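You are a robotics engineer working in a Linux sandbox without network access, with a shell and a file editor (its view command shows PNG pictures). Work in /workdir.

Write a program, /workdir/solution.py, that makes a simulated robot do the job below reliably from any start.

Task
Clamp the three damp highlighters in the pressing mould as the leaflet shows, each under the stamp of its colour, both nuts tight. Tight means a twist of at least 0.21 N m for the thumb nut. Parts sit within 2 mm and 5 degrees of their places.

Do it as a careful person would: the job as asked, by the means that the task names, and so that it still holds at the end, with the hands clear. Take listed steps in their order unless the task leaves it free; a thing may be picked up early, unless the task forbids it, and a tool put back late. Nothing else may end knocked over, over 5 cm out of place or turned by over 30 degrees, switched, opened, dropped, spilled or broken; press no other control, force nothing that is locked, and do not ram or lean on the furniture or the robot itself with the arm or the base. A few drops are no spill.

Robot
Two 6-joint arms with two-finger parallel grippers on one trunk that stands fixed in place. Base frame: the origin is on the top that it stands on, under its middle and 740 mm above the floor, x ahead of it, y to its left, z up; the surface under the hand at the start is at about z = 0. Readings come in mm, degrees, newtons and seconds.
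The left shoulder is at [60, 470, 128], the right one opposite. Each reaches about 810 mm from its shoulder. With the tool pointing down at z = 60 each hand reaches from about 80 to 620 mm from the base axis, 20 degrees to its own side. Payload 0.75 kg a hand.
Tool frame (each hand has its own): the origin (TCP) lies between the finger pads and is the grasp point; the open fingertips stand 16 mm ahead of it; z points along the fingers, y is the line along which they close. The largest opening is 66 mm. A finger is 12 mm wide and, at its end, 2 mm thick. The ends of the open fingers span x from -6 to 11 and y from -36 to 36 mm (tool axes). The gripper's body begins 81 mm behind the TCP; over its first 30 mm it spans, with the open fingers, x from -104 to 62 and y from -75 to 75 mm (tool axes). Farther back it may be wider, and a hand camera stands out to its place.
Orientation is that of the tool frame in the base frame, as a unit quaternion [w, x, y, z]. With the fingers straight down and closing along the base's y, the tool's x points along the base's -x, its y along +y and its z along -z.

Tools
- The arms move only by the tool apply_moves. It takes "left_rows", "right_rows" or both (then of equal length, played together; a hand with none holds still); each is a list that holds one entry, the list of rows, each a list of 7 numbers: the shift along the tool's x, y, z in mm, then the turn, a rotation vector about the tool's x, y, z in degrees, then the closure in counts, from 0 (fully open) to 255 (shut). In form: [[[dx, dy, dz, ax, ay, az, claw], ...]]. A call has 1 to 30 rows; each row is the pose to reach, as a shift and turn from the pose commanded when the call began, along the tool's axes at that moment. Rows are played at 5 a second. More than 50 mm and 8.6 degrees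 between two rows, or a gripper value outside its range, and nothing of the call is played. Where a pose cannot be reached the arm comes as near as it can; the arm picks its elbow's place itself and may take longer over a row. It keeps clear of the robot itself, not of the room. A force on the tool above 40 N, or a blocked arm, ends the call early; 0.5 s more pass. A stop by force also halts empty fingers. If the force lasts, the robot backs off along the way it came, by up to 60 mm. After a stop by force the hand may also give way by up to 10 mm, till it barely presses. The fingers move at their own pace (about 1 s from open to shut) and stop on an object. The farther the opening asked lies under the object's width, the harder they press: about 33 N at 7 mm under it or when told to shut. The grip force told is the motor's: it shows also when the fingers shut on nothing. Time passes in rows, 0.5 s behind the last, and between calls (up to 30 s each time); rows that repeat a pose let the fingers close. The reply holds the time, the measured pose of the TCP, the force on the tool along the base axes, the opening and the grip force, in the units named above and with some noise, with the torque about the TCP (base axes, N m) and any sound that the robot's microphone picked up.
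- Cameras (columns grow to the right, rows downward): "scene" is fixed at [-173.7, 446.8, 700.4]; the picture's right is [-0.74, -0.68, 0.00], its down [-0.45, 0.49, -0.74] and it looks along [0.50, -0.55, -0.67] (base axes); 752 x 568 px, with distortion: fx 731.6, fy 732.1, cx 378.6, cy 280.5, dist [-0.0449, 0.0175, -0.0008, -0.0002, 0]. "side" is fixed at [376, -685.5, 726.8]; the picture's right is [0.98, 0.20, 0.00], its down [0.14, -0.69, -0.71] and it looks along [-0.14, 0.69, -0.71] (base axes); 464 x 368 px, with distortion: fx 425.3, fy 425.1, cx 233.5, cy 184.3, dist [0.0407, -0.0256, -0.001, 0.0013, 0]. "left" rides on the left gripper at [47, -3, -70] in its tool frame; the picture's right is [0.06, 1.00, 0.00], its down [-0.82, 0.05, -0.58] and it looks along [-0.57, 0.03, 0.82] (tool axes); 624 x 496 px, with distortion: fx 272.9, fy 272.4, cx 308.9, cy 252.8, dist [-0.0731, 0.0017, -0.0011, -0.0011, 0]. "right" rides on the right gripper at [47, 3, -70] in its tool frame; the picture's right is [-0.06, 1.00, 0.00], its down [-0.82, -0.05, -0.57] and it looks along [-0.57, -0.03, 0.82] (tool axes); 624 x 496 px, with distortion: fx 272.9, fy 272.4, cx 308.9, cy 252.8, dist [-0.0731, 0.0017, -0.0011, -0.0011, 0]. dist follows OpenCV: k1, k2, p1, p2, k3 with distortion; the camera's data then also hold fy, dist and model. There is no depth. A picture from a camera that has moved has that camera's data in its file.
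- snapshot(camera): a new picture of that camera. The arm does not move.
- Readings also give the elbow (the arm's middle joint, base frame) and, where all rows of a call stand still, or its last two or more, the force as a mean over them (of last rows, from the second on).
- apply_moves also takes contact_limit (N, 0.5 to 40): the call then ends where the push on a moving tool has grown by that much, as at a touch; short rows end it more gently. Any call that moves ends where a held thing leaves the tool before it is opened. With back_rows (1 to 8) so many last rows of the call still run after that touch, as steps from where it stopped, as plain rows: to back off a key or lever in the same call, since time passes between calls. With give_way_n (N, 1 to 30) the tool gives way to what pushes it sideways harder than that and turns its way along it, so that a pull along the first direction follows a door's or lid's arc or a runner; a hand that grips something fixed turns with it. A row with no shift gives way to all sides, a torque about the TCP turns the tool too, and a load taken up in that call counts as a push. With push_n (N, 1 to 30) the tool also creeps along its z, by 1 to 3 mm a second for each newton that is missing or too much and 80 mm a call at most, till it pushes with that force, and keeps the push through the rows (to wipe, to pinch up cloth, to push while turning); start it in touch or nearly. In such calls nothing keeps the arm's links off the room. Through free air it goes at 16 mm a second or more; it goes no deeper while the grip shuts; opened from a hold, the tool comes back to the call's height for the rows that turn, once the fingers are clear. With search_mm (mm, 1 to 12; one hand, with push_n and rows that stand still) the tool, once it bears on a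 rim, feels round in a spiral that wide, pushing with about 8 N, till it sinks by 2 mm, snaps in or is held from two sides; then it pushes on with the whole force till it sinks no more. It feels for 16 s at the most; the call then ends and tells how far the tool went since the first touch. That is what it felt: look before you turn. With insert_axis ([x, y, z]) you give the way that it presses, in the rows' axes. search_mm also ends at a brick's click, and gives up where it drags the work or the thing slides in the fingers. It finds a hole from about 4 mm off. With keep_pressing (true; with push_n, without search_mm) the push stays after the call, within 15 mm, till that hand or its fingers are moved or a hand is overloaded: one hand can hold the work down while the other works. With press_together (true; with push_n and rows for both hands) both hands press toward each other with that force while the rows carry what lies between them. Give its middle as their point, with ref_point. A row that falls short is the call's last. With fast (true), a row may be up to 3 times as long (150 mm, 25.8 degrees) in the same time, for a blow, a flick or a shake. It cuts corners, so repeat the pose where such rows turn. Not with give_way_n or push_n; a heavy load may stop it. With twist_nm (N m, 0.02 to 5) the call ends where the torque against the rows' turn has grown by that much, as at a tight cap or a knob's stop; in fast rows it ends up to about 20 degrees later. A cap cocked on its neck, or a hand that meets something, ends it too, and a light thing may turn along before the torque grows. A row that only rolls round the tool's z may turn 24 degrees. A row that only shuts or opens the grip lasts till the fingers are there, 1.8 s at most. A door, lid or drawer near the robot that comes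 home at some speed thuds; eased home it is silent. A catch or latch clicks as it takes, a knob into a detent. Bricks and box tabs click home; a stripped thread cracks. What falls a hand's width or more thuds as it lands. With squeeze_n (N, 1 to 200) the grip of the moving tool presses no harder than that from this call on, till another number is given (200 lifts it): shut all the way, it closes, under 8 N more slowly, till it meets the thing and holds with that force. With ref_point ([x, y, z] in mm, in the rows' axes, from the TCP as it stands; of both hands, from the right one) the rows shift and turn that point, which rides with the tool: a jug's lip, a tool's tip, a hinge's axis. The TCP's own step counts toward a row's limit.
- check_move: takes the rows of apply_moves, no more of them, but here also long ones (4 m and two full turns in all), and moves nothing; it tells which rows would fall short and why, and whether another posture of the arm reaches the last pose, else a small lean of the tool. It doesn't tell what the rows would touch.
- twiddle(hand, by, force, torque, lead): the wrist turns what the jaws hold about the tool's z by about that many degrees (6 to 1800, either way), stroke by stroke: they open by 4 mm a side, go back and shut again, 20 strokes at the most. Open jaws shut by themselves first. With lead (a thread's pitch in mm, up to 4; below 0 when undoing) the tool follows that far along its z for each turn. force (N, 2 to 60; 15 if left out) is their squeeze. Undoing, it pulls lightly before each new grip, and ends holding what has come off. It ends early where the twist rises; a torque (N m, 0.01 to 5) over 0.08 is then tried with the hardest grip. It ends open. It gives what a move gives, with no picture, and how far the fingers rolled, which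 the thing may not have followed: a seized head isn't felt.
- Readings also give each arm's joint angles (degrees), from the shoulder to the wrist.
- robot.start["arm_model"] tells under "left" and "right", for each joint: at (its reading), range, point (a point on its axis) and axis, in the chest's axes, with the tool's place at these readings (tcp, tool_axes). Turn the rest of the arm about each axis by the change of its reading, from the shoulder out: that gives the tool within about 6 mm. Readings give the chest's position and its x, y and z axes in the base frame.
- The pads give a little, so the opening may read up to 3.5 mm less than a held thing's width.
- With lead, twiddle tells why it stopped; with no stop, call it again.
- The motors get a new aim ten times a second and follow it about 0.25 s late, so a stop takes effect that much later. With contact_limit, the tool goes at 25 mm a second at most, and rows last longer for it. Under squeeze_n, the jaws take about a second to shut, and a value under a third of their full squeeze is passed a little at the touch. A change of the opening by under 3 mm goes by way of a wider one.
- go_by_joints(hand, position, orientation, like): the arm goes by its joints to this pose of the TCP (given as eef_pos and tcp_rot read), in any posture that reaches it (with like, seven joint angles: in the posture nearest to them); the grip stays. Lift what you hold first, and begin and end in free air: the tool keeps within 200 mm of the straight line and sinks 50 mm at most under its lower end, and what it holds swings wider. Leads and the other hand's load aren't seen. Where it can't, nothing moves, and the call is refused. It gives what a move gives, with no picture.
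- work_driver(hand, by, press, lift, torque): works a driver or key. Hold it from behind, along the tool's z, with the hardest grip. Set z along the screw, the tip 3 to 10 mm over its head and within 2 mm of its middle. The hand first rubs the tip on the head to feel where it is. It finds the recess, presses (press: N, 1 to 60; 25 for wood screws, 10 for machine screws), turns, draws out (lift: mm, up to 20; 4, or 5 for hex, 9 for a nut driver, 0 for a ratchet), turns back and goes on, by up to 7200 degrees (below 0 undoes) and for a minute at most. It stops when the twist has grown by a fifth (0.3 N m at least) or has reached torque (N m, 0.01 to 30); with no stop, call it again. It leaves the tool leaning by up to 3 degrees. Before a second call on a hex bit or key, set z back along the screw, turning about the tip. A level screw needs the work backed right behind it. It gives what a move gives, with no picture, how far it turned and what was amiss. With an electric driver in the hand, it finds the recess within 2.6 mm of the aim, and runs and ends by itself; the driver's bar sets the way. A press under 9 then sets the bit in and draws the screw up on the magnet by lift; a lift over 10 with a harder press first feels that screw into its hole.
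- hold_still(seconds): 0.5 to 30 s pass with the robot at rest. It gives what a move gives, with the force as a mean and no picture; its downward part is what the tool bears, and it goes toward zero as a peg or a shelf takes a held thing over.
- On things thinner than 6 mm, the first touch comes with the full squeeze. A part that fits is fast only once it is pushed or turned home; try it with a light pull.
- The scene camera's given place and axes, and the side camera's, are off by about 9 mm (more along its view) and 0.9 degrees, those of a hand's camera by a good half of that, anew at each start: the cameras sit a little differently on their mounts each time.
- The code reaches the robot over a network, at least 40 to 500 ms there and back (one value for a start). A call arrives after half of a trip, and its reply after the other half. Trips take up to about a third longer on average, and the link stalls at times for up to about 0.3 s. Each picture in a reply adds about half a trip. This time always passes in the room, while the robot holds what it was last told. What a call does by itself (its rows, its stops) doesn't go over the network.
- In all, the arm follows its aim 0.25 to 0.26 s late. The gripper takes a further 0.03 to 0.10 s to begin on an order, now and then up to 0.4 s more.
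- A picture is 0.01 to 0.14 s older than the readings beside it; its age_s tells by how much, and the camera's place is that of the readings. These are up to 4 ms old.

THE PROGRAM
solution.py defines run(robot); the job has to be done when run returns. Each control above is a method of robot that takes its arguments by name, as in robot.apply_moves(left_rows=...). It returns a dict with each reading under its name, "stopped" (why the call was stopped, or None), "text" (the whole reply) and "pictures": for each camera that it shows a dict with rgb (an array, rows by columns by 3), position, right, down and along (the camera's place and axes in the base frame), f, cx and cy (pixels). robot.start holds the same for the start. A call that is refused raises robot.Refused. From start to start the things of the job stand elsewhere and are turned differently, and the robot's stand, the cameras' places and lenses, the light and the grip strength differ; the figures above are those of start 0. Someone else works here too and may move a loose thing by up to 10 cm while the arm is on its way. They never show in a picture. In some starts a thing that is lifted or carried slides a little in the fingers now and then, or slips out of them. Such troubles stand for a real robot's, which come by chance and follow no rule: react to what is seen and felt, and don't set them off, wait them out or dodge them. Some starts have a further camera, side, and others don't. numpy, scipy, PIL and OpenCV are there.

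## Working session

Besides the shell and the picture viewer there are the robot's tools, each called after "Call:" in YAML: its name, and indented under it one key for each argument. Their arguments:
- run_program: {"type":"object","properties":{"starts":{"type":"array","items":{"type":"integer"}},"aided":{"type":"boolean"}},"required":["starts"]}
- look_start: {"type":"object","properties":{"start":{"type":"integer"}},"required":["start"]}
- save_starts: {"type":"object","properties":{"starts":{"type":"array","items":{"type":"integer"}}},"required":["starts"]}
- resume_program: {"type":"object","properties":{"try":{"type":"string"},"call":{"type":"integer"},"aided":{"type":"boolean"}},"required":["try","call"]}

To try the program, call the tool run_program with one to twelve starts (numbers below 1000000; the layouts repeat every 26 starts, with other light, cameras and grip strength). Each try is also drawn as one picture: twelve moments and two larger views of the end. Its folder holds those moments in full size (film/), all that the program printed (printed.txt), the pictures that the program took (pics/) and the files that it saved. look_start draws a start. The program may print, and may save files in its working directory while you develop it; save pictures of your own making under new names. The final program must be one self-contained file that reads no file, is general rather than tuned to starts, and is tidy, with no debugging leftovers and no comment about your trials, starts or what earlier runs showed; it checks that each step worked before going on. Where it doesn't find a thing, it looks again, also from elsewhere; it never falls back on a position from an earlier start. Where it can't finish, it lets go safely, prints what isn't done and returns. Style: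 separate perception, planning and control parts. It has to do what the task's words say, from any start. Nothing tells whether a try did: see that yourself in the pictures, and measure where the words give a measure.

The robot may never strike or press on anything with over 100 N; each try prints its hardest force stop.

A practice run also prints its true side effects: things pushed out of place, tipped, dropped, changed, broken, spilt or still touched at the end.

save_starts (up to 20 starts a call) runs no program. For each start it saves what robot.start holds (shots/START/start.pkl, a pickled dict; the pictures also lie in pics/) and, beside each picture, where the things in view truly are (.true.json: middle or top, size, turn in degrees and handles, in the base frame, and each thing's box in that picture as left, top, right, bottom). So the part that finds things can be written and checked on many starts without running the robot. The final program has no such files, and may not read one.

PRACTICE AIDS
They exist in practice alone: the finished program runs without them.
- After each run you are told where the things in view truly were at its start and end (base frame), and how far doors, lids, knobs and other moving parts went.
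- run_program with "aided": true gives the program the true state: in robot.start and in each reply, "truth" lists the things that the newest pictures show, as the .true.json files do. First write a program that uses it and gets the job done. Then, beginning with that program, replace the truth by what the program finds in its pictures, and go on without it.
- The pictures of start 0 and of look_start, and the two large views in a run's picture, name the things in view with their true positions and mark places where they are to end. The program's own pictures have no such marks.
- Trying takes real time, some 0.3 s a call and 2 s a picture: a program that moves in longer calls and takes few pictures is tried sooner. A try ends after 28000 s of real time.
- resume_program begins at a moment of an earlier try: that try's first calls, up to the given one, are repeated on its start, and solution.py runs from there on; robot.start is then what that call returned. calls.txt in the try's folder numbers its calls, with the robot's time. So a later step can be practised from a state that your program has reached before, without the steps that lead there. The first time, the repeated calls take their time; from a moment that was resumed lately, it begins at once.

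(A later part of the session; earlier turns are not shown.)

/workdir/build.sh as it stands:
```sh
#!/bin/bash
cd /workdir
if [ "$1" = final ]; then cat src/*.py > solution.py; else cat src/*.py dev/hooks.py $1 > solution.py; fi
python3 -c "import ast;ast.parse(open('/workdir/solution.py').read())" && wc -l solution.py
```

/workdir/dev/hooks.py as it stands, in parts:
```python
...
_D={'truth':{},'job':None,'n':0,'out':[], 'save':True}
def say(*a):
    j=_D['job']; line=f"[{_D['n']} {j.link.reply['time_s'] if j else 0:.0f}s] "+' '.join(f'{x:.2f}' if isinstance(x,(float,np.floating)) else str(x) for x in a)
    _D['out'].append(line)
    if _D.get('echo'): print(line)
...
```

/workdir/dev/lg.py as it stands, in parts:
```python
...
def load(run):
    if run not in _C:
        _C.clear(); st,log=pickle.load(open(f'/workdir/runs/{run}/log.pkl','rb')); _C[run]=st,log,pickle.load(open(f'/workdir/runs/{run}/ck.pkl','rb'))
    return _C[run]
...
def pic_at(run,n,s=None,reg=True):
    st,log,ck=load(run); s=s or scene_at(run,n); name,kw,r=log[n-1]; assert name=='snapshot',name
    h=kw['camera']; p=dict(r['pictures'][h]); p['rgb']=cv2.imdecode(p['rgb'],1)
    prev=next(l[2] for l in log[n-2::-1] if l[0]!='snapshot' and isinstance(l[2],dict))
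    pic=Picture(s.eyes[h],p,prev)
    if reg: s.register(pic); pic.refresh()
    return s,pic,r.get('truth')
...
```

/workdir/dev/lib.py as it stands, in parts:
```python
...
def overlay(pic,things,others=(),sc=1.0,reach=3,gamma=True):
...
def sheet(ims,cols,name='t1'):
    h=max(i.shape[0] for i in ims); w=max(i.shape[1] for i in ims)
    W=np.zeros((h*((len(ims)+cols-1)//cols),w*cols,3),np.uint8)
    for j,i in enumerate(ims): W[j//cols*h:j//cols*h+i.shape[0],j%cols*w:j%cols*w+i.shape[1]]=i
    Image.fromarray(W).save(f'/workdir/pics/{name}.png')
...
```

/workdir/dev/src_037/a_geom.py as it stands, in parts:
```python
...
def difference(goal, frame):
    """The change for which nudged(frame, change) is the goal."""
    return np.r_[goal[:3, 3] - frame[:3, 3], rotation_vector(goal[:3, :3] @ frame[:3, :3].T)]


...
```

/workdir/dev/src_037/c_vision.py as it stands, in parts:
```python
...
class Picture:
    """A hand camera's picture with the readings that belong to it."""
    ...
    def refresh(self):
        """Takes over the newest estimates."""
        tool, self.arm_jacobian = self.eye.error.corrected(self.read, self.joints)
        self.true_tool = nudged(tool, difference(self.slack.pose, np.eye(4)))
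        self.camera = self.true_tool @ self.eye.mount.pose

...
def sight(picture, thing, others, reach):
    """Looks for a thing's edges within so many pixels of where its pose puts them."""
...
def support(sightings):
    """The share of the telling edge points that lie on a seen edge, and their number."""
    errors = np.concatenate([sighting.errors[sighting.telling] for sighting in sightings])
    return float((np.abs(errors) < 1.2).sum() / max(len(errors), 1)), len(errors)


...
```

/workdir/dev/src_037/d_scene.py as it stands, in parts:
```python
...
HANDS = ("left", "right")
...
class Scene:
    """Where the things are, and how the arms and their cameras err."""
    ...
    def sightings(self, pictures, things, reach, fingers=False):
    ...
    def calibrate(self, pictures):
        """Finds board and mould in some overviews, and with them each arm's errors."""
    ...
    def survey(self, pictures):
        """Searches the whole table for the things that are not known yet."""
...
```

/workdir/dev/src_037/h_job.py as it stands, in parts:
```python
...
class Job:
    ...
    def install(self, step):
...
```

View /workdir/pics/t1.png

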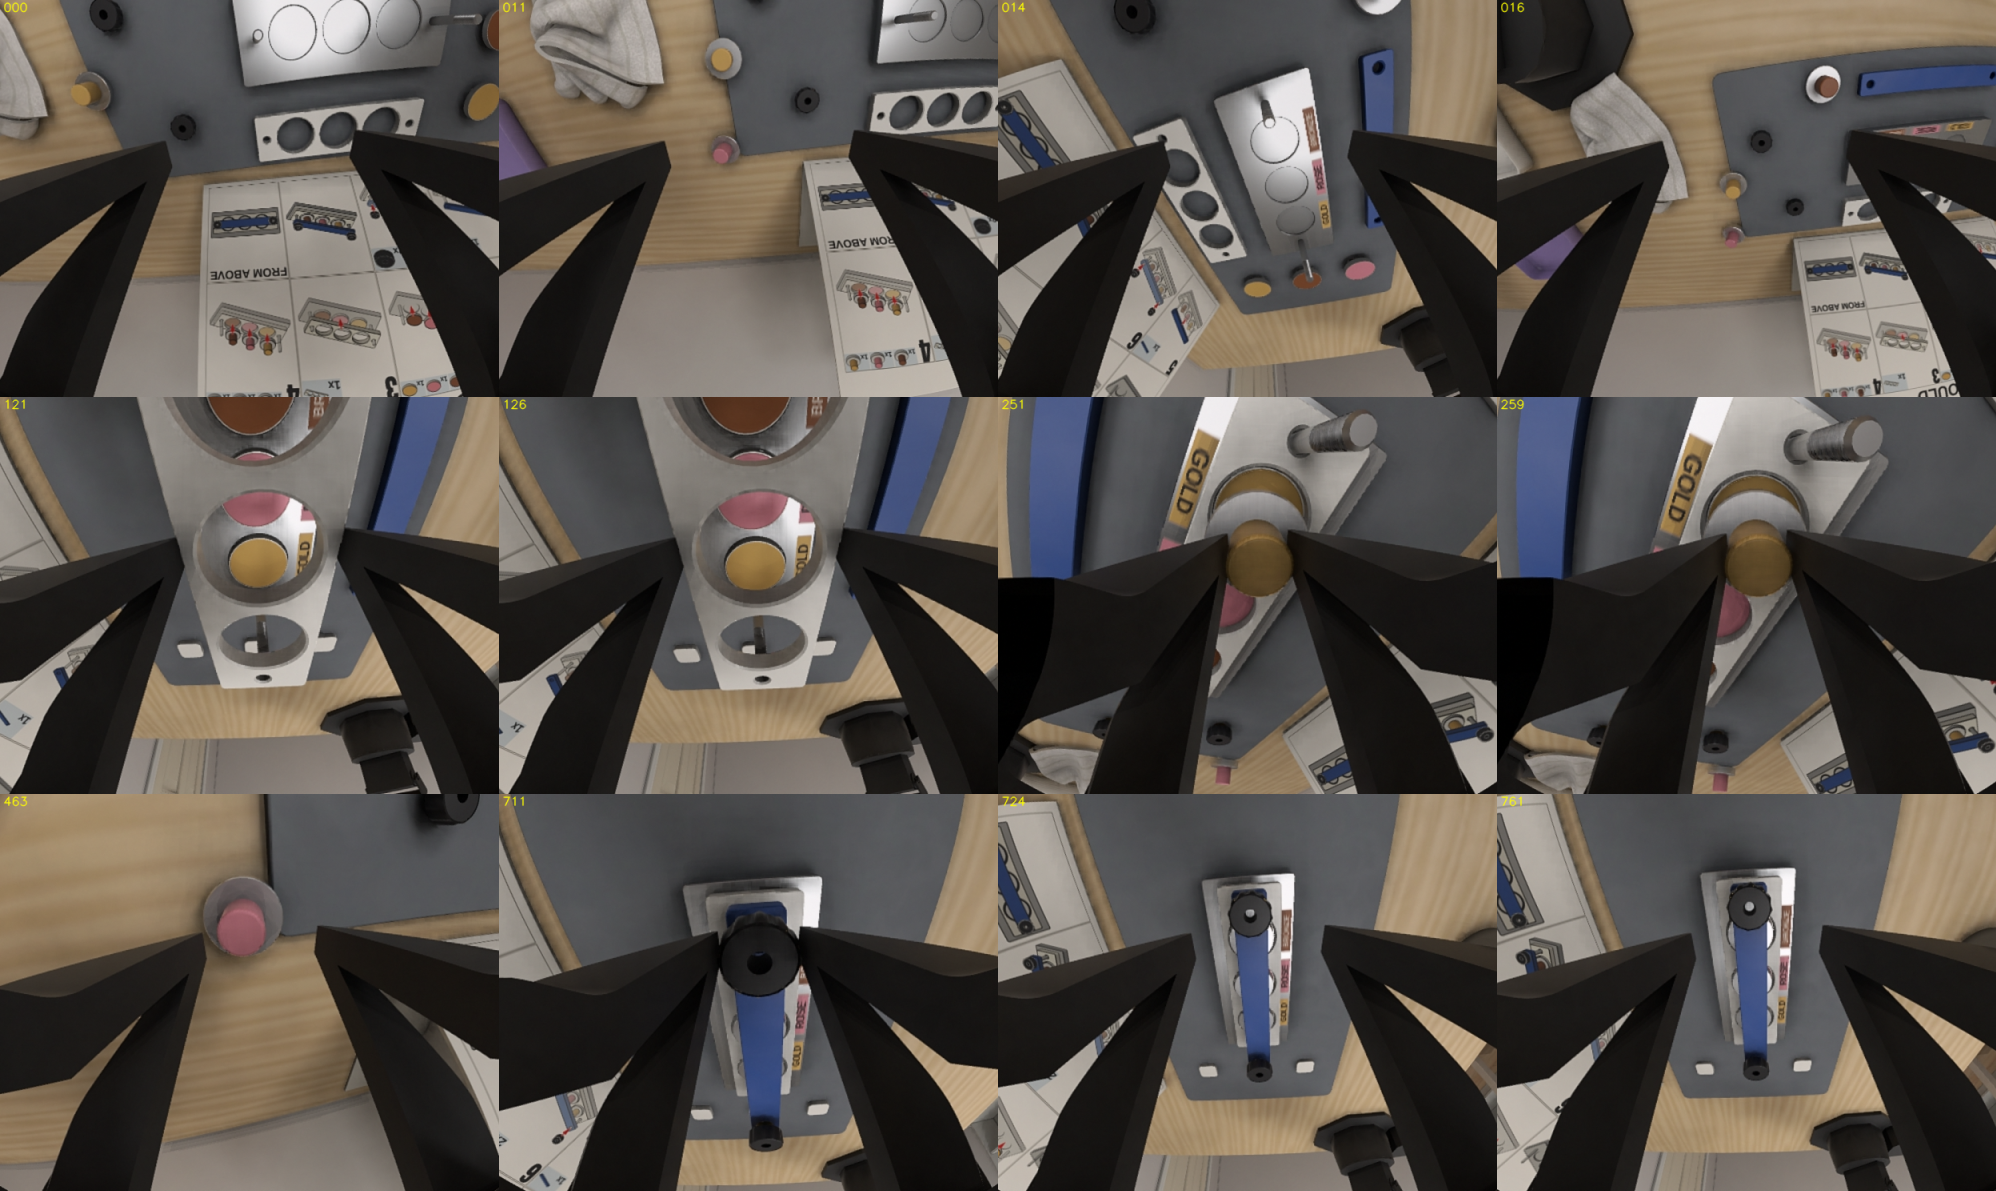

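```bash
cd /workdir; cat > dev/x_cal.py <<'EOF'
import os as _os
_D['tmax']=110
def _xw(self):
    try:
        self.survey(); k=int(_os.getcwd().split('_start')[-1])
        if k in (307,308):
            self.install(self.steps[3]); self.install(self.steps[4])
    except Exception: say(_tb.format_exc()); raise
Job.work=_xw
Job.finish=lambda s:None
EOF
./build.sh dev/x_cal.py
```

```text
2412 solution.py
```

Call:
run_program:
  starts: [308,307,300,301,302,303,305,311]
  aided: true

```text
start 308: the program ran to its end; ended at 111 s after 71 calls; force stops 0; side effects: stamp gold is still touched; picture: runs/038_start308/film.png
truly, at the start (base frame, mm): damp gold pan middle [380.0, 168.0, 19.0], turned 90.0 degrees; gold stamp middle [313.0, -288.0, 24.0], turned 2.0 degrees; damp rose pan middle [220.0, 168.0, 19.0], turned 90.0 degrees; rose stamp middle [424.0, -309.0, 20.0], turned -64.0 degrees; damp bronze pan middle [300.0, 168.0, 19.0], turned 90.0 degrees; bronze stamp middle [189.0, -156.0, 24.0], turned -57.0 degrees; guide plate middle [400.0, -10.0, 14.0], turned -90.0 degrees; clamp bar middle [195.0, -10.0, 13.0], turned -90.0 degrees; thumb nut middle [370.0, -194.0, 17.0], turned 10.0 degrees; thumb nut middle [249.0, -238.0, 17.0], turned 169.0 degrees; mould base middle [295.0, -10.0, 46.0], turned -90.0 degrees; grey work board middle [300.0, -10.0, 8.0], turned -90.0 degrees; mould leaflet middle [562.0, 12.0, 133.0], turned -91.0 degrees; white wash cloth middle [255.0, -442.0, 19.0]
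truly, at the end (base frame, mm): damp gold pan middle [380.0, 168.0, 19.0], turned 90.0 degrees; gold stamp middle [295.0, 36.0, 55.0], turned -59.0 degrees; damp rose pan middle [220.0, 168.0, 19.0], turned 90.0 degrees; rose stamp middle [424.0, -309.0, 20.0], turned -64.0 degrees; damp bronze pan middle [300.0, 168.0, 19.0], turned 90.0 degrees; bronze stamp middle [189.0, -156.0, 24.0], turned -57.0 degrees; guide plate middle [295.0, -10.0, 30.0], turned -90.0 degrees; clamp bar middle [195.0, -10.0, 13.0], turned -90.0 degrees; thumb nut middle [370.0, -194.0, 17.0], turned 10.0 degrees; thumb nut middle [249.0, -238.0, 17.0], turned 169.0 degrees; mould base middle [295.0, -10.0, 46.0], turned -90.0 degrees; grey work board middle [300.0, -10.0, 8.0], turned -90.0 degrees; mould leaflet middle [562.0, 12.0, 133.0], turned -91.0 degrees
Stopped: DEV GUARD

start 307: the program ran to its end; ended at 113 s after 69 calls; force stops 0; side effects: none; picture: runs/038_start307/film.png
truly, at the start (base frame, mm): damp gold pan middle [380.0, 118.0, 19.0], turned 90.0 degrees; gold stamp middle [170.0, -371.0, 16.0], turned -158.0 degrees; damp rose pan middle [220.0, 118.0, 19.0], turned 90.0 degrees; rose stamp middle [372.0, -420.0, 16.0], turned 99.0 degrees; damp bronze pan middle [300.0, 118.0, 19.0], turned 90.0 degrees; bronze stamp middle [367.0, -207.0, 24.0], turned -30.0 degrees; guide plate middle [116.0, 92.0, 10.0], turned -79.0 degrees; clamp bar middle [195.0, -60.0, 13.0], turned -90.0 degrees; thumb nut middle [305.0, -375.0, 9.0], turned 25.0 degrees; thumb nut middle [410.0, -120.0, 17.0], turned -159.0 degrees; mould base middle [295.0, -60.0, 46.0], turned -90.0 degrees; grey work board middle [300.0, -60.0, 8.0], turned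 -90.0 degrees; mould leaflet middle [561.0, -90.0, 133.0], turned -89.0 degrees; white wash cloth middle [255.0, -492.0, 19.0]
truly, at the end (base frame, mm): damp gold pan middle [380.0, 118.0, 19.0], turned 90.0 degrees; gold stamp middle [295.0, -8.0, 38.0], turned -113.0 degrees; damp rose pan middle [220.0, 118.0, 19.0], turned 90.0 degrees; rose stamp middle [372.0, -420.0, 16.0], turned 99.0 degrees; damp bronze pan middle [300.0, 118.0, 19.0], turned 90.0 degrees; bronze stamp middle [367.0, -207.0, 24.0], turned -30.0 degrees; guide plate middle [295.0, -59.0, 30.0], turned -90.0 degrees; clamp bar middle [195.0, -60.0, 13.0], turned -90.0 degrees; thumb nut middle [305.0, -375.0, 9.0], turned 25.0 degrees; thumb nut middle [410.0, -120.0, 17.0], turned -159.0 degrees; white wash cloth middle [255.0, -492.0, 19.0]; mould base middle [295.0, -60.0, 46.0], turned -90.0 degrees; grey work board middle [300.0, -60.0, 8.0], turned -90.0 degrees; mould leaflet middle [561.0, -90.0, 133.0], turned -89.0 degrees
Stopped: DEV GUARD

start 300: the program ran to its end; ended at 25 s after 14 calls; force stops 0; side effects: none; picture: runs/038_start300/film.png
truly, at the start (base frame, mm): damp gold pan middle [380.0, 168.0, 19.0], turned 90.0 degrees; gold stamp middle [149.0, -171.0, 21.0], turned -113.0 degrees; damp rose pan middle [220.0, 168.0, 19.0], turned 90.0 degrees; rose stamp middle [395.0, -349.0, 16.0], turned 4.0 degrees; damp bronze pan middle [300.0, 168.0, 19.0], turned 90.0 degrees; bronze stamp middle [220.0, -182.0, 24.0], turned 90.0 degrees; guide plate middle [400.0, -10.0, 14.0], turned -90.0 degrees; clamp bar middle [115.0, 86.0, 5.0], turned 107.0 degrees; thumb nut middle [264.0, -328.0, 9.0], turned -111.0 degrees; thumb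 nut middle [202.0, -249.0, 17.0], turned -35.0 degrees; mould base middle [295.0, -10.0, 46.0], turned -90.0 degrees; grey work board middle [300.0, -10.0, 8.0], turned -90.0 degrees; mould leaflet middle [562.0, -18.0, 133.0], turned -91.0 degrees; white wash cloth middle [255.0, -442.0, 19.0]
truly, at the end (base frame, mm): damp gold pan middle [380.0, 168.0, 19.0], turned 90.0 degrees; gold stamp middle [149.0, -171.0, 21.0], turned -113.0 degrees; damp rose pan middle [220.0, 168.0, 19.0], turned 90.0 degrees; rose stamp middle [395.0, -349.0, 16.0], turned 4.0 degrees; damp bronze pan middle [300.0, 168.0, 19.0], turned 90.0 degrees; bronze stamp middle [220.0, -182.0, 24.0], turned 90.0 degrees; guide plate middle [400.0, -10.0, 14.0], turned -90.0 degrees; clamp bar middle [115.0, 86.0, 5.0], turned 107.0 degrees; thumb nut middle [264.0, -328.0, 9.0], turned -111.0 degrees; thumb nut middle [202.0, -249.0, 17.0], turned -35.0 degrees; white wash cloth middle [255.0, -442.0, 19.0]; mould base middle [295.0, -10.0, 46.0], turned -90.0 degrees; grey work board middle [300.0, -10.0, 8.0], turned -90.0 degrees; white tray middle [75.0, -662.0, 18.0], turned -90.0 degrees

start 301: the program ran to its end; ended at 25 s after 14 calls; force stops 0; side effects: none; picture: runs/038_start301/film.png
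truly, at the start (base frame, mm): damp gold pan middle [430.0, 118.0, 19.0], turned 90.0 degrees; gold stamp middle [289.0, -349.0, 22.0], turned -34.0 degrees; damp rose pan middle [270.0, 118.0, 19.0], turned 90.0 degrees; rose stamp middle [341.0, -226.0, 24.0], turned -36.0 degrees; damp bronze pan middle [350.0, 118.0, 19.0], turned 90.0 degrees; bronze stamp middle [134.0, -94.0, 16.0], turned 6.0 degrees; guide plate middle [450.0, -60.0, 14.0], turned -90.0 degrees; clamp bar middle [245.0, -60.0, 13.0], turned -90.0 degrees; thumb nut middle [213.0, -238.0, 17.0], turned 105.0 degrees; thumb nut middle [360.0, -385.0, 9.0], turned -20.0 degrees; mould base middle [345.0, -60.0, 46.0], turned -90.0 degrees; grey work board middle [350.0, -60.0, 8.0], turned -90.0 degrees; mould leaflet middle [608.0, -54.0, 133.0], turned -91.0 degrees; white wash cloth middle [305.0, -492.0, 19.0]
truly, at the end (base frame, mm): damp gold pan middle [430.0, 118.0, 19.0], turned 90.0 degrees; gold stamp middle [289.0, -349.0, 22.0], turned -34.0 degrees; damp rose pan middle [270.0, 118.0, 19.0], turned 90.0 degrees; rose stamp middle [341.0, -226.0, 24.0], turned -36.0 degrees; damp bronze pan middle [350.0, 118.0, 19.0], turned 90.0 degrees; bronze stamp middle [134.0, -94.0, 16.0], turned 6.0 degrees; guide plate middle [450.0, -60.0, 14.0], turned -90.0 degrees; clamp bar middle [245.0, -60.0, 13.0], turned -90.0 degrees; thumb nut middle [213.0, -238.0, 17.0], turned 105.0 degrees; thumb nut middle [360.0, -385.0, 9.0], turned -20.0 degrees; white wash cloth middle [305.0, -492.0, 19.0]; mould base middle [345.0, -60.0, 46.0], turned -90.0 degrees; grey work board middle [350.0, -60.0, 8.0], turned -90.0 degrees; white tray middle [125.0, -712.0, 18.0], turned -90.0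 degrees

start 302: the program ran to its end; ended at 27 s after 14 calls; force stops 0; side effects: none; picture: runs/038_start302/film.png
truly, at the start (base frame, mm): damp gold pan middle [380.0, 168.0, 19.0], turned 90.0 degrees; gold stamp middle [383.0, -204.0, 24.0], turned 124.0 degrees; damp rose pan middle [220.0, 168.0, 19.0], turned 90.0 degrees; rose stamp middle [104.0, -174.0, 16.0], turned 136.0 degrees; damp bronze pan middle [300.0, 168.0, 19.0], turned 90.0 degrees; bronze stamp middle [176.0, -266.0, 24.0], turned -30.0 degrees; guide plate middle [410.0, 31.0, 14.0], turned -98.0 degrees; clamp bar middle [195.0, -10.0, 13.0], turned -90.0 degrees; thumb nut middle [323.0, -182.0, 17.0], turned -171.0 degrees; thumb nut middle [364.0, -376.0, 9.0], turned 54.0 degrees; mould base middle [295.0, -10.0, 46.0], turned -90.0 degrees; grey work board middle [300.0, -10.0, 8.0], turned -90.0 degrees; mould leaflet middle [565.0, -10.0, 133.0], turned -90.0 degrees; white wash cloth middle [255.0, -442.0, 19.0]
truly, at the end (base frame, mm): damp gold pan middle [380.0, 168.0, 19.0], turned 90.0 degrees; gold stamp middle [383.0, -204.0, 24.0], turned 124.0 degrees; damp rose pan middle [220.0, 168.0, 19.0], turned 90.0 degrees; rose stamp middle [104.0, -174.0, 16.0], turned 136.0 degrees; damp bronze pan middle [300.0, 168.0, 19.0], turned 90.0 degrees; bronze stamp middle [176.0, -266.0, 24.0], turned -30.0 degrees; guide plate middle [410.0, 31.0, 14.0], turned -98.0 degrees; clamp bar middle [195.0, -10.0, 13.0], turned -90.0 degrees; thumb nut middle [323.0, -182.0, 17.0], turned -171.0 degrees; thumb nut middle [364.0, -376.0, 9.0], turned 54.0 degrees; white wash cloth middle [255.0, -442.0, 19.0]; mould base middle [295.0, -10.0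, 46.0], turned -90.0 degrees; grey work board middle [300.0, -10.0, 8.0], turned -90.0 degrees; white tray middle [75.0, -662.0, 18.0], turned -90.0 degrees

start 303: the program ran to its end; ended at 77 s after 30 calls; force stops 0; side effects: none; picture: runs/038_start303/film.png
truly, at the start (base frame, mm): damp gold pan middle [430.0, 118.0, 19.0], turned 90.0 degrees; gold stamp middle [112.0, -183.0, 16.0], turned -11.0 degrees; damp rose pan middle [270.0, 118.0, 19.0], turned 90.0 degrees; rose stamp middle [266.0, -215.0, 24.0], turned 120.0 degrees; damp bronze pan middle [350.0, 118.0, 19.0], turned 90.0 degrees; bronze stamp middle [336.0, -214.0, 24.0], turned 11.0 degrees; guide plate middle [450.0, -60.0, 14.0], turned -90.0 degrees; clamp bar middle [194.0, -28.0, 11.0], turned 105.0 degrees; thumb nut middle [266.0, -146.0, 17.0], turned -1.0 degrees; thumb nut middle [435.0, -316.0, 17.0], turned -121.0 degrees; mould base middle [345.0, -60.0, 46.0], turned -90.0 degrees; grey work board middle [350.0, -60.0, 8.0], turned -90.0 degrees; mould leaflet middle [615.0, -60.0, 133.0], turned -90.0 degrees; white wash cloth middle [305.0, -492.0, 19.0]
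truly, at the end (base frame, mm): damp gold pan middle [430.0, 118.0, 19.0], turned 90.0 degrees; gold stamp middle [112.0, -183.0, 16.0], turned -11.0 degrees; damp rose pan middle [270.0, 118.0, 19.0], turned 90.0 degrees; rose stamp middle [266.0, -215.0, 24.0], turned 120.0 degrees; damp bronze pan middle [350.0, 118.0, 19.0], turned 90.0 degrees; bronze stamp middle [336.0, -214.0, 24.0], turned 11.0 degrees; guide plate middle [450.0, -60.0, 14.0], turned -90.0 degrees; clamp bar middle [194.0, -28.0, 11.0], turned 105.0 degrees; thumb nut middle [266.0, -146.0, 17.0], turned -1.0 degrees; thumb nut middle [435.0, -316.0, 17.0], turned -121.0 degrees; white wash cloth middle [305.0, -492.0, 19.0]; mould base middle [345.0, -60.0, 46.0], turned -90.0 degrees; grey work board middle [350.0, -60.0, 8.0], turned -90.0 degrees; white tray middle [125.0, -712.0, 18.0], turned -90.0 degrees

start 305: the program ran to its end; ended at 28 s after 14 calls; force stops 0; side effects: none; picture: runs/038_start305/film.png
truly, at the start (base frame, mm): damp gold pan middle [430.0, 118.0, 19.0], turned 90.0 degrees; gold stamp middle [147.0, 14.0, 16.0], turned 36.0 degrees; damp rose pan middle [270.0, 118.0, 19.0], turned 90.0 degrees; rose stamp middle [125.0, -62.0, 16.0], turned -20.0 degrees; damp bronze pan middle [350.0, 118.0, 19.0], turned 90.0 degrees; bronze stamp middle [115.0, -182.0, 16.0], turned 64.0 degrees; guide plate middle [450.0, -60.0, 14.0], turned -90.0 degrees; clamp bar middle [256.0, -80.0, 13.0], turned 82.0 degrees; thumb nut middle [287.0, -358.0, 9.0], turned 16.0 degrees; thumb nut middle [441.0, -193.0, 17.0], turned -82.0 degrees; mould base middle [345.0, -60.0, 46.0], turned -90.0 degrees; grey work board middle [350.0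, -60.0, 8.0], turned -90.0 degrees; mould leaflet middle [608.0, -68.0, 133.0], turned -90.0 degrees; white wash cloth middle [305.0, -492.0, 19.0]
truly, at the end (base frame, mm): damp gold pan middle [430.0, 118.0, 19.0], turned 90.0 degrees; gold stamp middle [147.0, 14.0, 16.0], turned 36.0 degrees; damp rose pan middle [270.0, 118.0, 19.0], turned 90.0 degrees; rose stamp middle [125.0, -62.0, 16.0], turned -20.0 degrees; damp bronze pan middle [350.0, 118.0, 19.0], turned 90.0 degrees; bronze stamp middle [115.0, -182.0, 16.0], turned 64.0 degrees; guide plate middle [450.0, -60.0, 14.0], turned -90.0 degrees; clamp bar middle [256.0, -80.0, 13.0], turned 82.0 degrees; thumb nut middle [287.0, -358.0, 9.0], turned 16.0 degrees; thumb nut middle [441.0, -193.0, 17.0], turned -82.0 degrees; white wash cloth middle [305.0, -492.0, 19.0]; mould base middle [345.0, -60.0, 46.0], turned -90.0 degrees; grey work board middle [350.0, -60.0, 8.0], turned -90.0 degrees; white tray middle [125.0, -712.0, 18.0], turned -90.0 degrees

start 311: the program ran to its end; ended at 27 s after 14 calls; force stops 0; side effects: none; picture: runs/038_start311/film.png
truly, at the start (base frame, mm): damp gold pan middle [430.0, 118.0, 19.0], turned 90.0 degrees; gold stamp middle [473.0, -248.0, 24.0], turned -152.0 degrees; damp rose pan middle [270.0, 118.0, 19.0], turned 90.0 degrees; rose stamp middle [196.0, -240.0, 21.0], turned 148.0 degrees; damp bronze pan middle [350.0, 118.0, 19.0], turned 90.0 degrees; bronze stamp middle [105.0, -20.0, 16.0], turned 45.0 degrees; guide plate middle [450.0, -60.0, 14.0], turned -90.0 degrees; clamp bar middle [245.0, -60.0, 13.0], turned -90.0 degrees; thumb nut middle [270.0, -327.0, 17.0], turned -17.0 degrees; thumb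 nut middle [294.0, -245.0, 17.0], turned -46.0 degrees; mould base middle [345.0, -60.0, 46.0], turned -90.0 degrees; grey work board middle [350.0, -60.0, 8.0], turned -90.0 degrees; mould leaflet middle [617.0, -47.0, 133.0], turned -90.0 degrees; white wash cloth middle [305.0, -492.0, 19.0]
truly, at the end (base frame, mm): damp gold pan middle [430.0, 118.0, 19.0], turned 90.0 degrees; gold stamp middle [473.0, -248.0, 24.0], turned -152.0 degrees; damp rose pan middle [270.0, 118.0, 19.0], turned 90.0 degrees; rose stamp middle [196.0, -240.0, 21.0], turned 148.0 degrees; damp bronze pan middle [350.0, 118.0, 19.0], turned 90.0 degrees; bronze stamp middle [105.0, -20.0, 16.0], turned 45.0 degrees; guide plate middle [450.0, -60.0, 14.0], turned -90.0 degrees; clamp bar middle [245.0, -60.0, 13.0], turned -90.0 degrees; thumb nut middle [270.0, -327.0, 17.0], turned -17.0 degrees; thumb nut middle [294.0, -245.0, 17.0], turned -46.0 degrees; white wash cloth middle [305.0, -492.0, 19.0]; mould base middle [345.0, -60.0, 46.0], turned -90.0 degrees; grey work board middle [350.0, -60.0, 8.0], turned -90.0 degrees; white tray middle [125.0, -712.0, 18.0], turned -90.0 degrees
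```

```bash
cd /workdir; cp dev/final_037.py solution.py; dev/tr.sh 038_start308 0 200 | grep -v "move\|nudge" | head -50; sed -n 150,359p src/c_vision.py
```

```text
14 find mould base () [296.4 -10.3 7.4] yaw -90.3 tilt [-0.9 0.1] | e-t [0.8 -0.2 -0.6] ttilt 0 tz [8.0, 84.0]
14 calib True [298.5 -9. 8.] yaw -90.0 tilt [-0. 0.]
14 find leaflet () [467.9 16.2 4.6] yaw -91.5 tilt [3.2 -0.] 
14 find plate () [403.4 -8.6 8.3] yaw 90.0 tilt [-0.2 0.1] | e-t [3.4 1.4 0.3] ttilt 0 tz [8.0, 20.0]
14 find bar () [198.2 -8.6 8.3] yaw 90.0 tilt [0.3 0.] | e-t [3.3 1.4 0.3] ttilt 0 tz [8.0, 18.0]
14 find gold pan () [383.4 169.5 15.2] yaw 0.0 tilt [-0. 0.2] | e-t [3.4 1.5 0.2] ttilt 0 tz [15.0, 23.0]
14 find rose pan () [223.1 169.4 15.3] yaw 0.0 tilt [-0.8 0.3] | e-t [3.1 1.4 0.3] ttilt 0 tz [15.0, 23.0]
14 find bronze pan () [303.2 169.4 15.2] yaw -0.0 tilt [0.4 0.5] | e-t [3.2 1.4 0.2] ttilt 0 tz [15.0, 23.0]
14 find gold stamp () [317.2 -287. 8.4] yaw 0.0 tilt [-0.8 2.2] | e-t [4. 1.6 0.3] ttilt 0 tz [8.0, 40.0]
14 reloc rose stamp 0.82 [428.5 -304.7 4.7] yaw -1.2 tilt [-2. -9.1] | e-t [4. 1.8 0.5] ttilt 12 tz [-2.0, 42.0]
14 find rose stamp () [428.5 -304.7 4.7] yaw -1.2 tilt [-2. -9.1] | e-t [4. 1.8 0.5] ttilt 12 tz [-2.0, 42.0]
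14 find bronze stamp () [192.7 -153.3 8.7] yaw 0.1 tilt [-0.9 -0.1] | e-t [3.5 2.7 0.7] ttilt 0 tz [8.0, 40.0]
14 find nut () [253. -236.5 9.2] yaw 0.0 tilt [-0. 2.] | e-t [4. 1.8 0.7] ttilt 0 tz [8.0, 25.0]
14 find nut () [373.9 -192.4 9.] yaw 0.0 tilt [-0.3 0.] | e-t [3.8 1.6 0.5] ttilt 0 tz [8.0, 25.0]
14 === STEP 3 plate cpu 10.02
14 choose plate right lean 7 spot None
17 reloc plate 1.00 [402.6 -12.4 8.3] yaw 90.0 tilt [-0. -0.3] | e-t [2.6 -2.4 0.3] ttilt 0 tz [8.0, 20.0]
19 reloc plate 1.00 [402.5 -12.7 8.2] yaw 90.0 tilt [-0. -0.2] | e-t [2.5 -2.7 0.2] ttilt 0 tz [8.0, 20.0]
24 held plate 0.77 [-2.2 1.9 -20.7] yaw -0.1 tilt [5.9 -0.6] w 55.30 | e-t [2.4 -2.8 -0.5] ttilt 0 tz [21.0, 34.0]
26 held plate 1.00 [-2.9 2.4 -19.3] yaw -0.4 tilt [6.6 -0.2] w 55.30 | e-t [2.1 -1.9 0.7] ttilt 1 tz [95.0, 111.0]
28 held plate 0.99 [-2.9 2.4 -19.3] yaw -0.4 tilt [6.6 -0.2] w 55.30 | e-t [2.7 -1.8 0.5] ttilt 0 tz [90.0, 103.0]
34 held plate 1.00 [-2.9 2.4 -19.3] yaw -0.4 tilt [6.5 -0.2] w 55.30 | e-t [2.5 -1.6 0.7] ttilt 1 tz [78.0, 93.0]
34 PROBE plate beside 1.16 over entry -3.45 F [0.0, -0.4, 1.2]
42 SEATED plate True ([0.66, 0.62], 'in mould [-0.1 0.6 16.3]', (0.2)) | true rel [0. 0. -16.] tilt 0
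42 === STEP 4 gold stamp cpu 11.40
42 choose gold stamp right lean 0 spot None
45 reloc gold stamp 0.99 [316.2 -285.2 8.2] yaw 0.0 tilt [-0.3 0.2] | e-t [3.1 2.9 0.2] ttilt 0 tz [8.0, 40.0]
47 reloc gold stamp 0.92 [316.1 -285.4 8.8] yaw 0.0 tilt [-0.3 0.4] | e-t [3. 2.7 0.8] ttilt 0 tz [8.0, 40.0]
55 held gold stamp 0.88 [-2.9 1.7 -29.4] yaw 0.2 tilt [-1.4 2.1] w 20.80 | e-t [3.1 1.8 1.6] ttilt 0 tz [21.0, 53.0]
58 held gold stamp 0.97 [-3.1 1.9 -29.3] yaw 0.2 tilt [-1.4 2.] w 20.80 | e-t [4. 4. 1.7] ttilt 3 tz [45.0, 81.0]
60 held gold stamp 0.97 [-3. 1.9 -29.3] yaw 0.2 tilt [-1.4 2.] w 20.80 | e-t [3.5 4.5 2.2] ttilt 3 tz [37.0, 72.0]
65 held gold stamp 0.97 [-2.7 1.9 -29.5] yaw 0.2 tilt [-1.4 2.] w 20.80 | e-t [4.1 4.5 1.] ttilt 2 tz [34.0, 68.0]
65 PROBE gold stamp beside 2.54 over entry 0.09 F [-0.5, 2.1, 2.5]
67 held gold stamp 0.91 [-2.7 1.8 -29.6] yaw 0.2 tilt [-1.4 2.] w 20.80 | e-t [4.1 4.4 1.4] ttilt 3 tz [40.0, 74.0]
72 Traceback (most recent call last):
 File "solution.py", line 2409, in _xw
 self.install(self.steps[3]); self.install(self.steps[4])
 ~~~~~~~~~~~~^^^^^^^^^^^^^^^
 File "solution.py", line 2383, in _nin
 return _oin(self,step,*a,**k)
 File "solution.py", line 2216, in install
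 step.part.seated = self.place(step, step.tolerance + attempt * EASING)
 ~~~~~~~~~~^^^^^^^^^^^^^^^^^^^^^^^^^^^^^^^^^^^^^^^^^
 File "solution.py", line 2198, in place
 hand.insert(step)
 ~~~~~~~~~~~^^^^^^
 File "solution.py", line 1893, in insert
 self.enter(step, frame)
 ~~~~~~~~~~^^^^^^^^^^^^^
 File "solution.py", line 1881, in enter

    def hidden(self, points, thing, others):
        """Which points of a thing have a finger, another thing or itself in front of them."""
        result = self.behind_fingers(points, 3.0)
        for other in others + [thing]:
            margin = -1.2 if other is thing else 1.5
            to_local = inverse(other.place(self))
            eye, local = transform(to_local, self.camera[:3, 3]), transform(to_local, points)
            for area, low, high in other.shape.solids:
                below = np.flatnonzero((local[:, 2] < high - 1) & ~result)
                if len(below) and eye[2] > high:
                    start = np.maximum(local[below, 2:], low)
                    levels = start + (high - start) * np.linspace(0, 1, 2 + int(high - low) // 5)
                    share = (levels - local[below, 2:]) / (eye[2] - local[below, 2:])
                    passed = local[below, None] + share[..., None] * (eye - local[below, None])
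                    result[below] = area.distance(passed).min(1) < margin
        return result


@dataclass
class Sighting:
    """A thing's edge points in one picture, and how far each lies from the edge that was seen."""
    picture: Picture
    thing: Thing
    points: np.ndarray
    gradients: np.ndarray
    errors: np.ndarray
    telling: np.ndarray

    def jacobians(self):
        """How the errors change with each of the estimates."""
        def about(frame):
            return np.c_[self.gradients, np.cross(self.points - frame[:3, 3], self.gradients) * RAD]

        picture, tool = self.picture, self.picture.tool()
        tool_axes = np.kron(np.eye(2), tool[:3, :3])
        result = {picture.eye.mount: -about(picture.camera) @ tool_axes}
        if self.thing.holder:
            result[self.thing] = about(self.thing.place(picture)) @ tool_axes
        else:
            result[self.thing] = about(self.thing.pose)
            result[picture.slack] = -about(tool)
            result[picture.eye.error] = -about(tool) @ picture.arm_jacobian
        return result


def edge_offsets(picture, pixels, normals, material, reach):
    """How far along each normal the edge is seen; infinite where there is none."""
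    coarse = reach > FINE
    step = max(0.4, reach / 25)
    offsets = step * np.arange(-int(reach / step) - 8, int(reach / step) + 9)
    line = pixels[:, None] + offsets[:, None] * normals[:, None]
    across = (normals[:, ::-1] * (0.8, -0.8))[:, None]
    colours = picture.colours(np.concatenate([line - across, line, line + across]))
    colours = colours.reshape(3, len(pixels), -1, 3).mean(0)
    blur = max(0.9 / step, 2.0)

    def slope(values, order=1):
        return ndimage.gaussian_filter1d(values, blur, axis=1, order=order) / step ** order

    if coarse:
        strength = -slope(material.likeness(colours))
    elif material.profile == "any colour":
        strength = np.linalg.norm(slope(colours * material.contrast), axis=-1)
    elif material.profile == "line":
        strength = 2 * np.abs(slope(colours @ np.array(material.contrast), 2))
    else:
        strength = -slope(colours @ np.array(material.contrast))
        strength = np.abs(strength) if material.profile == "any step" else strength
    before, middle, after = strength[:, :-2], strength[:, 1:-1], strength[:, 2:]
    peaks = (middle > before) & (middle >= after) & (np.abs(offsets[1:-1]) <= reach)
    peaks &= middle > (0.13 / (blur * step) if coarse else 0.025)
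    best = (peaks * middle * np.exp(-(offsets[1:-1] / reach) ** 2)).argmax(1)
    rows = np.arange(len(best)), best
    bend = np.minimum(before[rows] - 2 * middle[rows] + after[rows], -1e-9)
    found = offsets[best + 1] + step * (before[rows] - after[rows]) / (2 * bend)
    return np.where(peaks[rows], found, np.inf)


def sight(picture, thing, others, reach):
    """Looks for a thing's edges within so many pixels of where its pose puts them."""
    place, eye = thing.place(picture), picture.camera[:3, 3]
    edges = [edge for edge in thing.shape.edges
             if (edge.material.likeness if reach > FINE else edge.material.contrast)]
    points = transform(place, np.vstack([edge.points for edge in edges]))
    tangents = np.vstack([edge.tangents for edge in edges]) @ place[:3, :3].T
    outward = np.vstack([edge.outward for edge in edges]) @ place[:3, :3].T
    owner = np.repeat(np.arange(len(edges)), [len(edge.points) for edge in edges])
    sides = np.array([edge.side for edge in edges])[owner]
    facing = (unit(eye - points) * outward).sum(1)
    pixels, shown = picture.project(points)
    shown &= np.where(sides == "far", facing < 0, np.where(sides == "near", facing > 0, True))
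    if thing not in picture.fingers:
        shown[shown] = ~picture.hidden(points[shown], thing, others)
    points, tangents, outward, owner, pixels = (
        array[shown] for array in (points, tangents, outward, owner, pixels))
    sideways = unit(np.cross(tangents, points - eye))
    sideways *= np.sign((sideways * outward).sum(1))[:, None]
    normals = unit(picture.project(points + 0.1 * tangents)[0] - pixels)[:, ::-1] * (1, -1)
    scale = ((picture.project(points + 0.1 * sideways)[0] - pixels) * normals).sum(1) / 0.1
    normals *= np.sign(scale)[:, None]
    offsets = np.full(len(points), np.inf)
    for material in {edge.material for edge in edges}:
        chosen = np.array([edge.material is material for edge in edges])[owner]
        if chosen.any():
            offsets[chosen] = edge_offsets(picture, pixels[chosen], normals[chosen],
                                           material, reach)
    telling = np.array([edge.material.tells(not thing.holder) for edge in edges])[owner]
    return Sighting(picture, thing, points, sideways * np.abs(scale)[:, None], -offsets, telling)


class Estimate:
    """A Gaussian belief about some unknowns, which sightings improve."""

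    def __init__(self, unknowns):
        self.unknowns = list(unknowns)
        self.covariance = np.diag(np.concatenate([item.spread for item in unknowns]) ** 2)

    def columns(self, passing=()):
        unknowns = self.unknowns + list(passing)
        ends = np.cumsum([len(item.spread) for item in unknowns])
        return {item: slice(end - len(item.spread), end) for item, end in zip(unknowns, ends)}

    def loosen(self, unknown, spread):
        span = self.columns()[unknown]
        self.covariance[span, span] += np.diag(np.square(spread))

    def fit(self, look, reaches, passing=()):
        """Fits to look(reach) at shrinking reaches; passing unknowns are forgotten afterwards.

        Returns by how many standard deviations the result departs from the belief before."""
        columns, kept = self.columns(passing), len(self.covariance)
        prior = np.linalg.inv(block_diag(self.covariance, *[np.diag(item.spread ** 2)
                                                            for item in passing]))
        total, information = np.zeros(len(prior)), prior
        for reach in reaches:
            rows, errors = [np.zeros((0, len(prior)))], [np.zeros(0)]
            for sighting in look(reach):
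                seen = np.isfinite(sighting.errors)
                rows.append(np.zeros((seen.sum(), len(prior))))
                errors.append(sighting.errors[seen])
                for item, jacobian in sighting.jacobians().items():
                    if item in columns:
                        rows[-1][:, columns[item]] = jacobian[seen]
            rows, errors, step = np.vstack(rows), np.concatenate(errors), np.zeros(len(prior))
            for scale in np.maximum(reach * np.array([0.8, 0.5, 0.3, 0.2, 0.15]), 0.45):
                weights = (1 + ((errors + rows @ step) / scale) ** 2 / 2) ** -2 / (1.5 * scale) ** 2
                information = prior + rows.T @ (rows * weights[:, None])
                step = -np.linalg.solve(information, prior @ total + rows.T @ (weights * errors))
            total += step
            for item, span in columns.items():
                item.adjust(step[span])
        self.covariance = np.linalg.inv(information)[:kept, :kept]
        return float(np.sqrt(total @ prior @ total))


def support(sightings):
    """The share of the telling edge points that lie on a seen edge, and their number."""
    errors = np.concatenate([sighting.errors[sighting.telling] for sighting in sightings])
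    return float((np.abs(errors) < 1.2).sum() / max(len(errors), 1)), len(errors)


class Plan:
    """What some pictures show of a window on the table, drawn as seen from above."""

    def __init__(self, pictures, window, ground, cell):
        xs, ys = np.arange(window[0], window[1], cell), np.arange(window[2], window[3], cell)
        self.grid = np.stack(np.meshgrid(xs, ys, indexing="ij"), -1)
        self.pictures, self.cell, self.floor = pictures, cell, ground(self.grid)
        self.level, self.views = None, []

    def layer(self, material, z):
        """How much each cell looks like the material at that height, from -0.4 to 0.6."""
        if z != self.level:
            self.level, self.views = z, []
            points = np.dstack([self.grid, self.floor + z])
            for picture in self.pictures:
                pixels, shown = picture.project(points)
                shown[shown] = ~picture.behind_fingers(points[shown], 3.0)
                weights = unit(picture.camera[:3, 3] - points[shown])[:, 2] ** 3
                self.views.append((shown, weights, picture.colours(pixels)[shown]))
        total, weight = np.zeros(self.floor.shape), np.full(self.floor.shape, 0.01)
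        for shown, weights, colours in self.views:
            total[shown] += weights * (material.likeness(colours) - 0.4)
            weight[shown] += weights
        return np.float32(total / weight)

    def candidates(self, shape, taken=False):
        """Level poses of a shape with their scores, best first; taken cells are left out."""
        keys = sorted({(patch.material, patch.z) for patch in shape.patches}, key=lambda k: k[1])
        layers = {key: self.layer(*key) for key in keys}
        span = int((np.hypot(shape.footprint.half_x, shape.footprint.half_y) + 36) / self.cell)
        steps = np.arange(-span, span + 1) * self.cell
        offsets = np.stack(np.meshgrid(steps, steps, indexing="ij"), -1)
        best, best_yaw = np.full(self.floor.shape, -9.0), np.zeros(self.floor.shape)
        for yaw in shape.yaws:
            local, kernels = offsets @ rotation((0, 0, yaw))[:2, :2], dict.fromkeys(keys, 0.0)
            for patch in shape.patches:
                away = patch.area.distance(local)
                inside = (away > patch.band[0]) & (away <= patch.band[1])
                kernels[patch.material, patch.z] += inside * patch.weight / max(inside.sum(), 1)
            score = sum(cv2.filter2D(layers[key], -1, np.float32(kernels[key]),
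                                     borderType=cv2.BORDER_CONSTANT) for key in keys)
            best_yaw[score > best] = yaw
            best = np.maximum(best, score)
        best[taken] = -9
        while best.max() > 0.15:
            index = np.unravel_index(best.argmax(), best.shape)
            yield best[index], level_pose(*self.grid[index], self.floor[index], best_yaw[index])
            best[np.linalg.norm(self.grid - self.grid[index], axis=-1) < 20] = -9
```

```bash
cd /workdir; grep -n "FINGER" src/b_shapes.py | head; grep -n "def finger_shape" -B22 -A14 src/b_shapes.py; cat > /tmp/t7.py <<'EOF'
exec(open('/workdir/dev/lg.py').read())
def calib_pics(run):
    st,log,ck=load(run); s=Scene(st); pics=[Picture(s.eyes[h],st['pictures'][h],st) for h in HANDS]
    for n in [n for n,l in enumerate(log[:14],1) if l[0]=='snapshot']: pics.append(pic_at(run,n,s,False)[1])
    return s,pics
def stats(s,pics):
    out=[]
    for h in HANDS:
        own=[p for p in pics if p.eye.hand==h]; [p.refresh() for p in own]
        f=[round(float(np.mean([np.mean(np.abs(sight(p,p.fingers[k],[],2).errors)<1.2) for p in own])),2) for k in (0,1)]
        out.append((h[0],f,'brd',round(support(s.sightings(own,[s.board],2))[0],2),'mld',round(support(s.sightings(own,[s.mould],2))[0],2)))
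    return out
if __name__=='__main__':
    s,pics=calib_pics('038_start308'); m0={h:s.eyes[h].mount.pose for h in HANDS}
    print(s.calibrate(pics),stats(s,pics),[difference(s.eyes[h].mount.pose,m0[h]) for h in HANDS])
    sheet([overlay(p,p.fingers+[s.board,s.mould],sc=1.5) for p in pics if p.eye.hand=='right'],2)
EOF
python3 /tmp/t7.py
```

```text
312:FINGERTIP = np.array([4.0, 0.0, 17.3])
313:FINGER_HULL = np.array([(9.4, -0.3, 16), (-1, -0.3, 16), (25, 4, -40), (25, 27, -40),
295-              for z in range(0, 265, 14)]
296-    return Shape(Area(210, 5), 265, edges, patches, solids, range(-120, -59, 2))
297-
298-
299-def pedestal_shape():
300-    return Shape(disc(16), 7, [], [], [(disc(16), 0, 7)])
301-
302-
303-def post_shape():
304-    return Shape(disc(52), 700, [], [], [(disc(52), 0, 45), (disc(42), 45, 100),
305-                                         (disc(25), 100, 700)])
306-
307-
308-def foot_shape():
309-    return Shape(disc(112), 130, [], [], [(disc(112), 0, 30), (disc(70), 30, 130)])
310-
311-
312-FINGERTIP = np.array([4.0, 0.0, 17.3])
313-FINGER_HULL = np.array([(9.4, -0.3, 16), (-1, -0.3, 16), (25, 4, -40), (25, 27, -40),
314-                        (27, 45, -58), (-29, 6, -70), (-29, 60, -70)])
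315-
316-
317:def finger_shape(side):
318-    """The outer, inner and end edge of a finger in the tool's axes, with its pad at y = 0."""
319-    lines = [((9.80, 0.60, 14), (15.83, 13.74, -16), (1, 0, 1), 24),
320-             ((-1.93, 0.01, 13), (-15.58, 3.46, -29), (0, -1, 0), 24),
321-             ((7.40, -0.19, 16), (1.05, -0.23, 16), (0, -1, 0), 8)]
322-    edges = [straight(*np.array(line[:3]) * (1, side, 1), line[3], BLACK) for line in lines]
323-    return Shape(Area(6, 1), 0, edges, [], [])
True [('l', [0.95, 1.0], 'brd', 1.0, 'mld', 0.98), ('r', [0.85, 0.38], 'brd', 0.94, 'mld', 1.0)] [array([-5.84,  3.15,  1.96, -0.26, -0.7 , -0.45]), array([-13.72,  -3.19,   5.15,   0.  ,   0.37,   0.46])]
```

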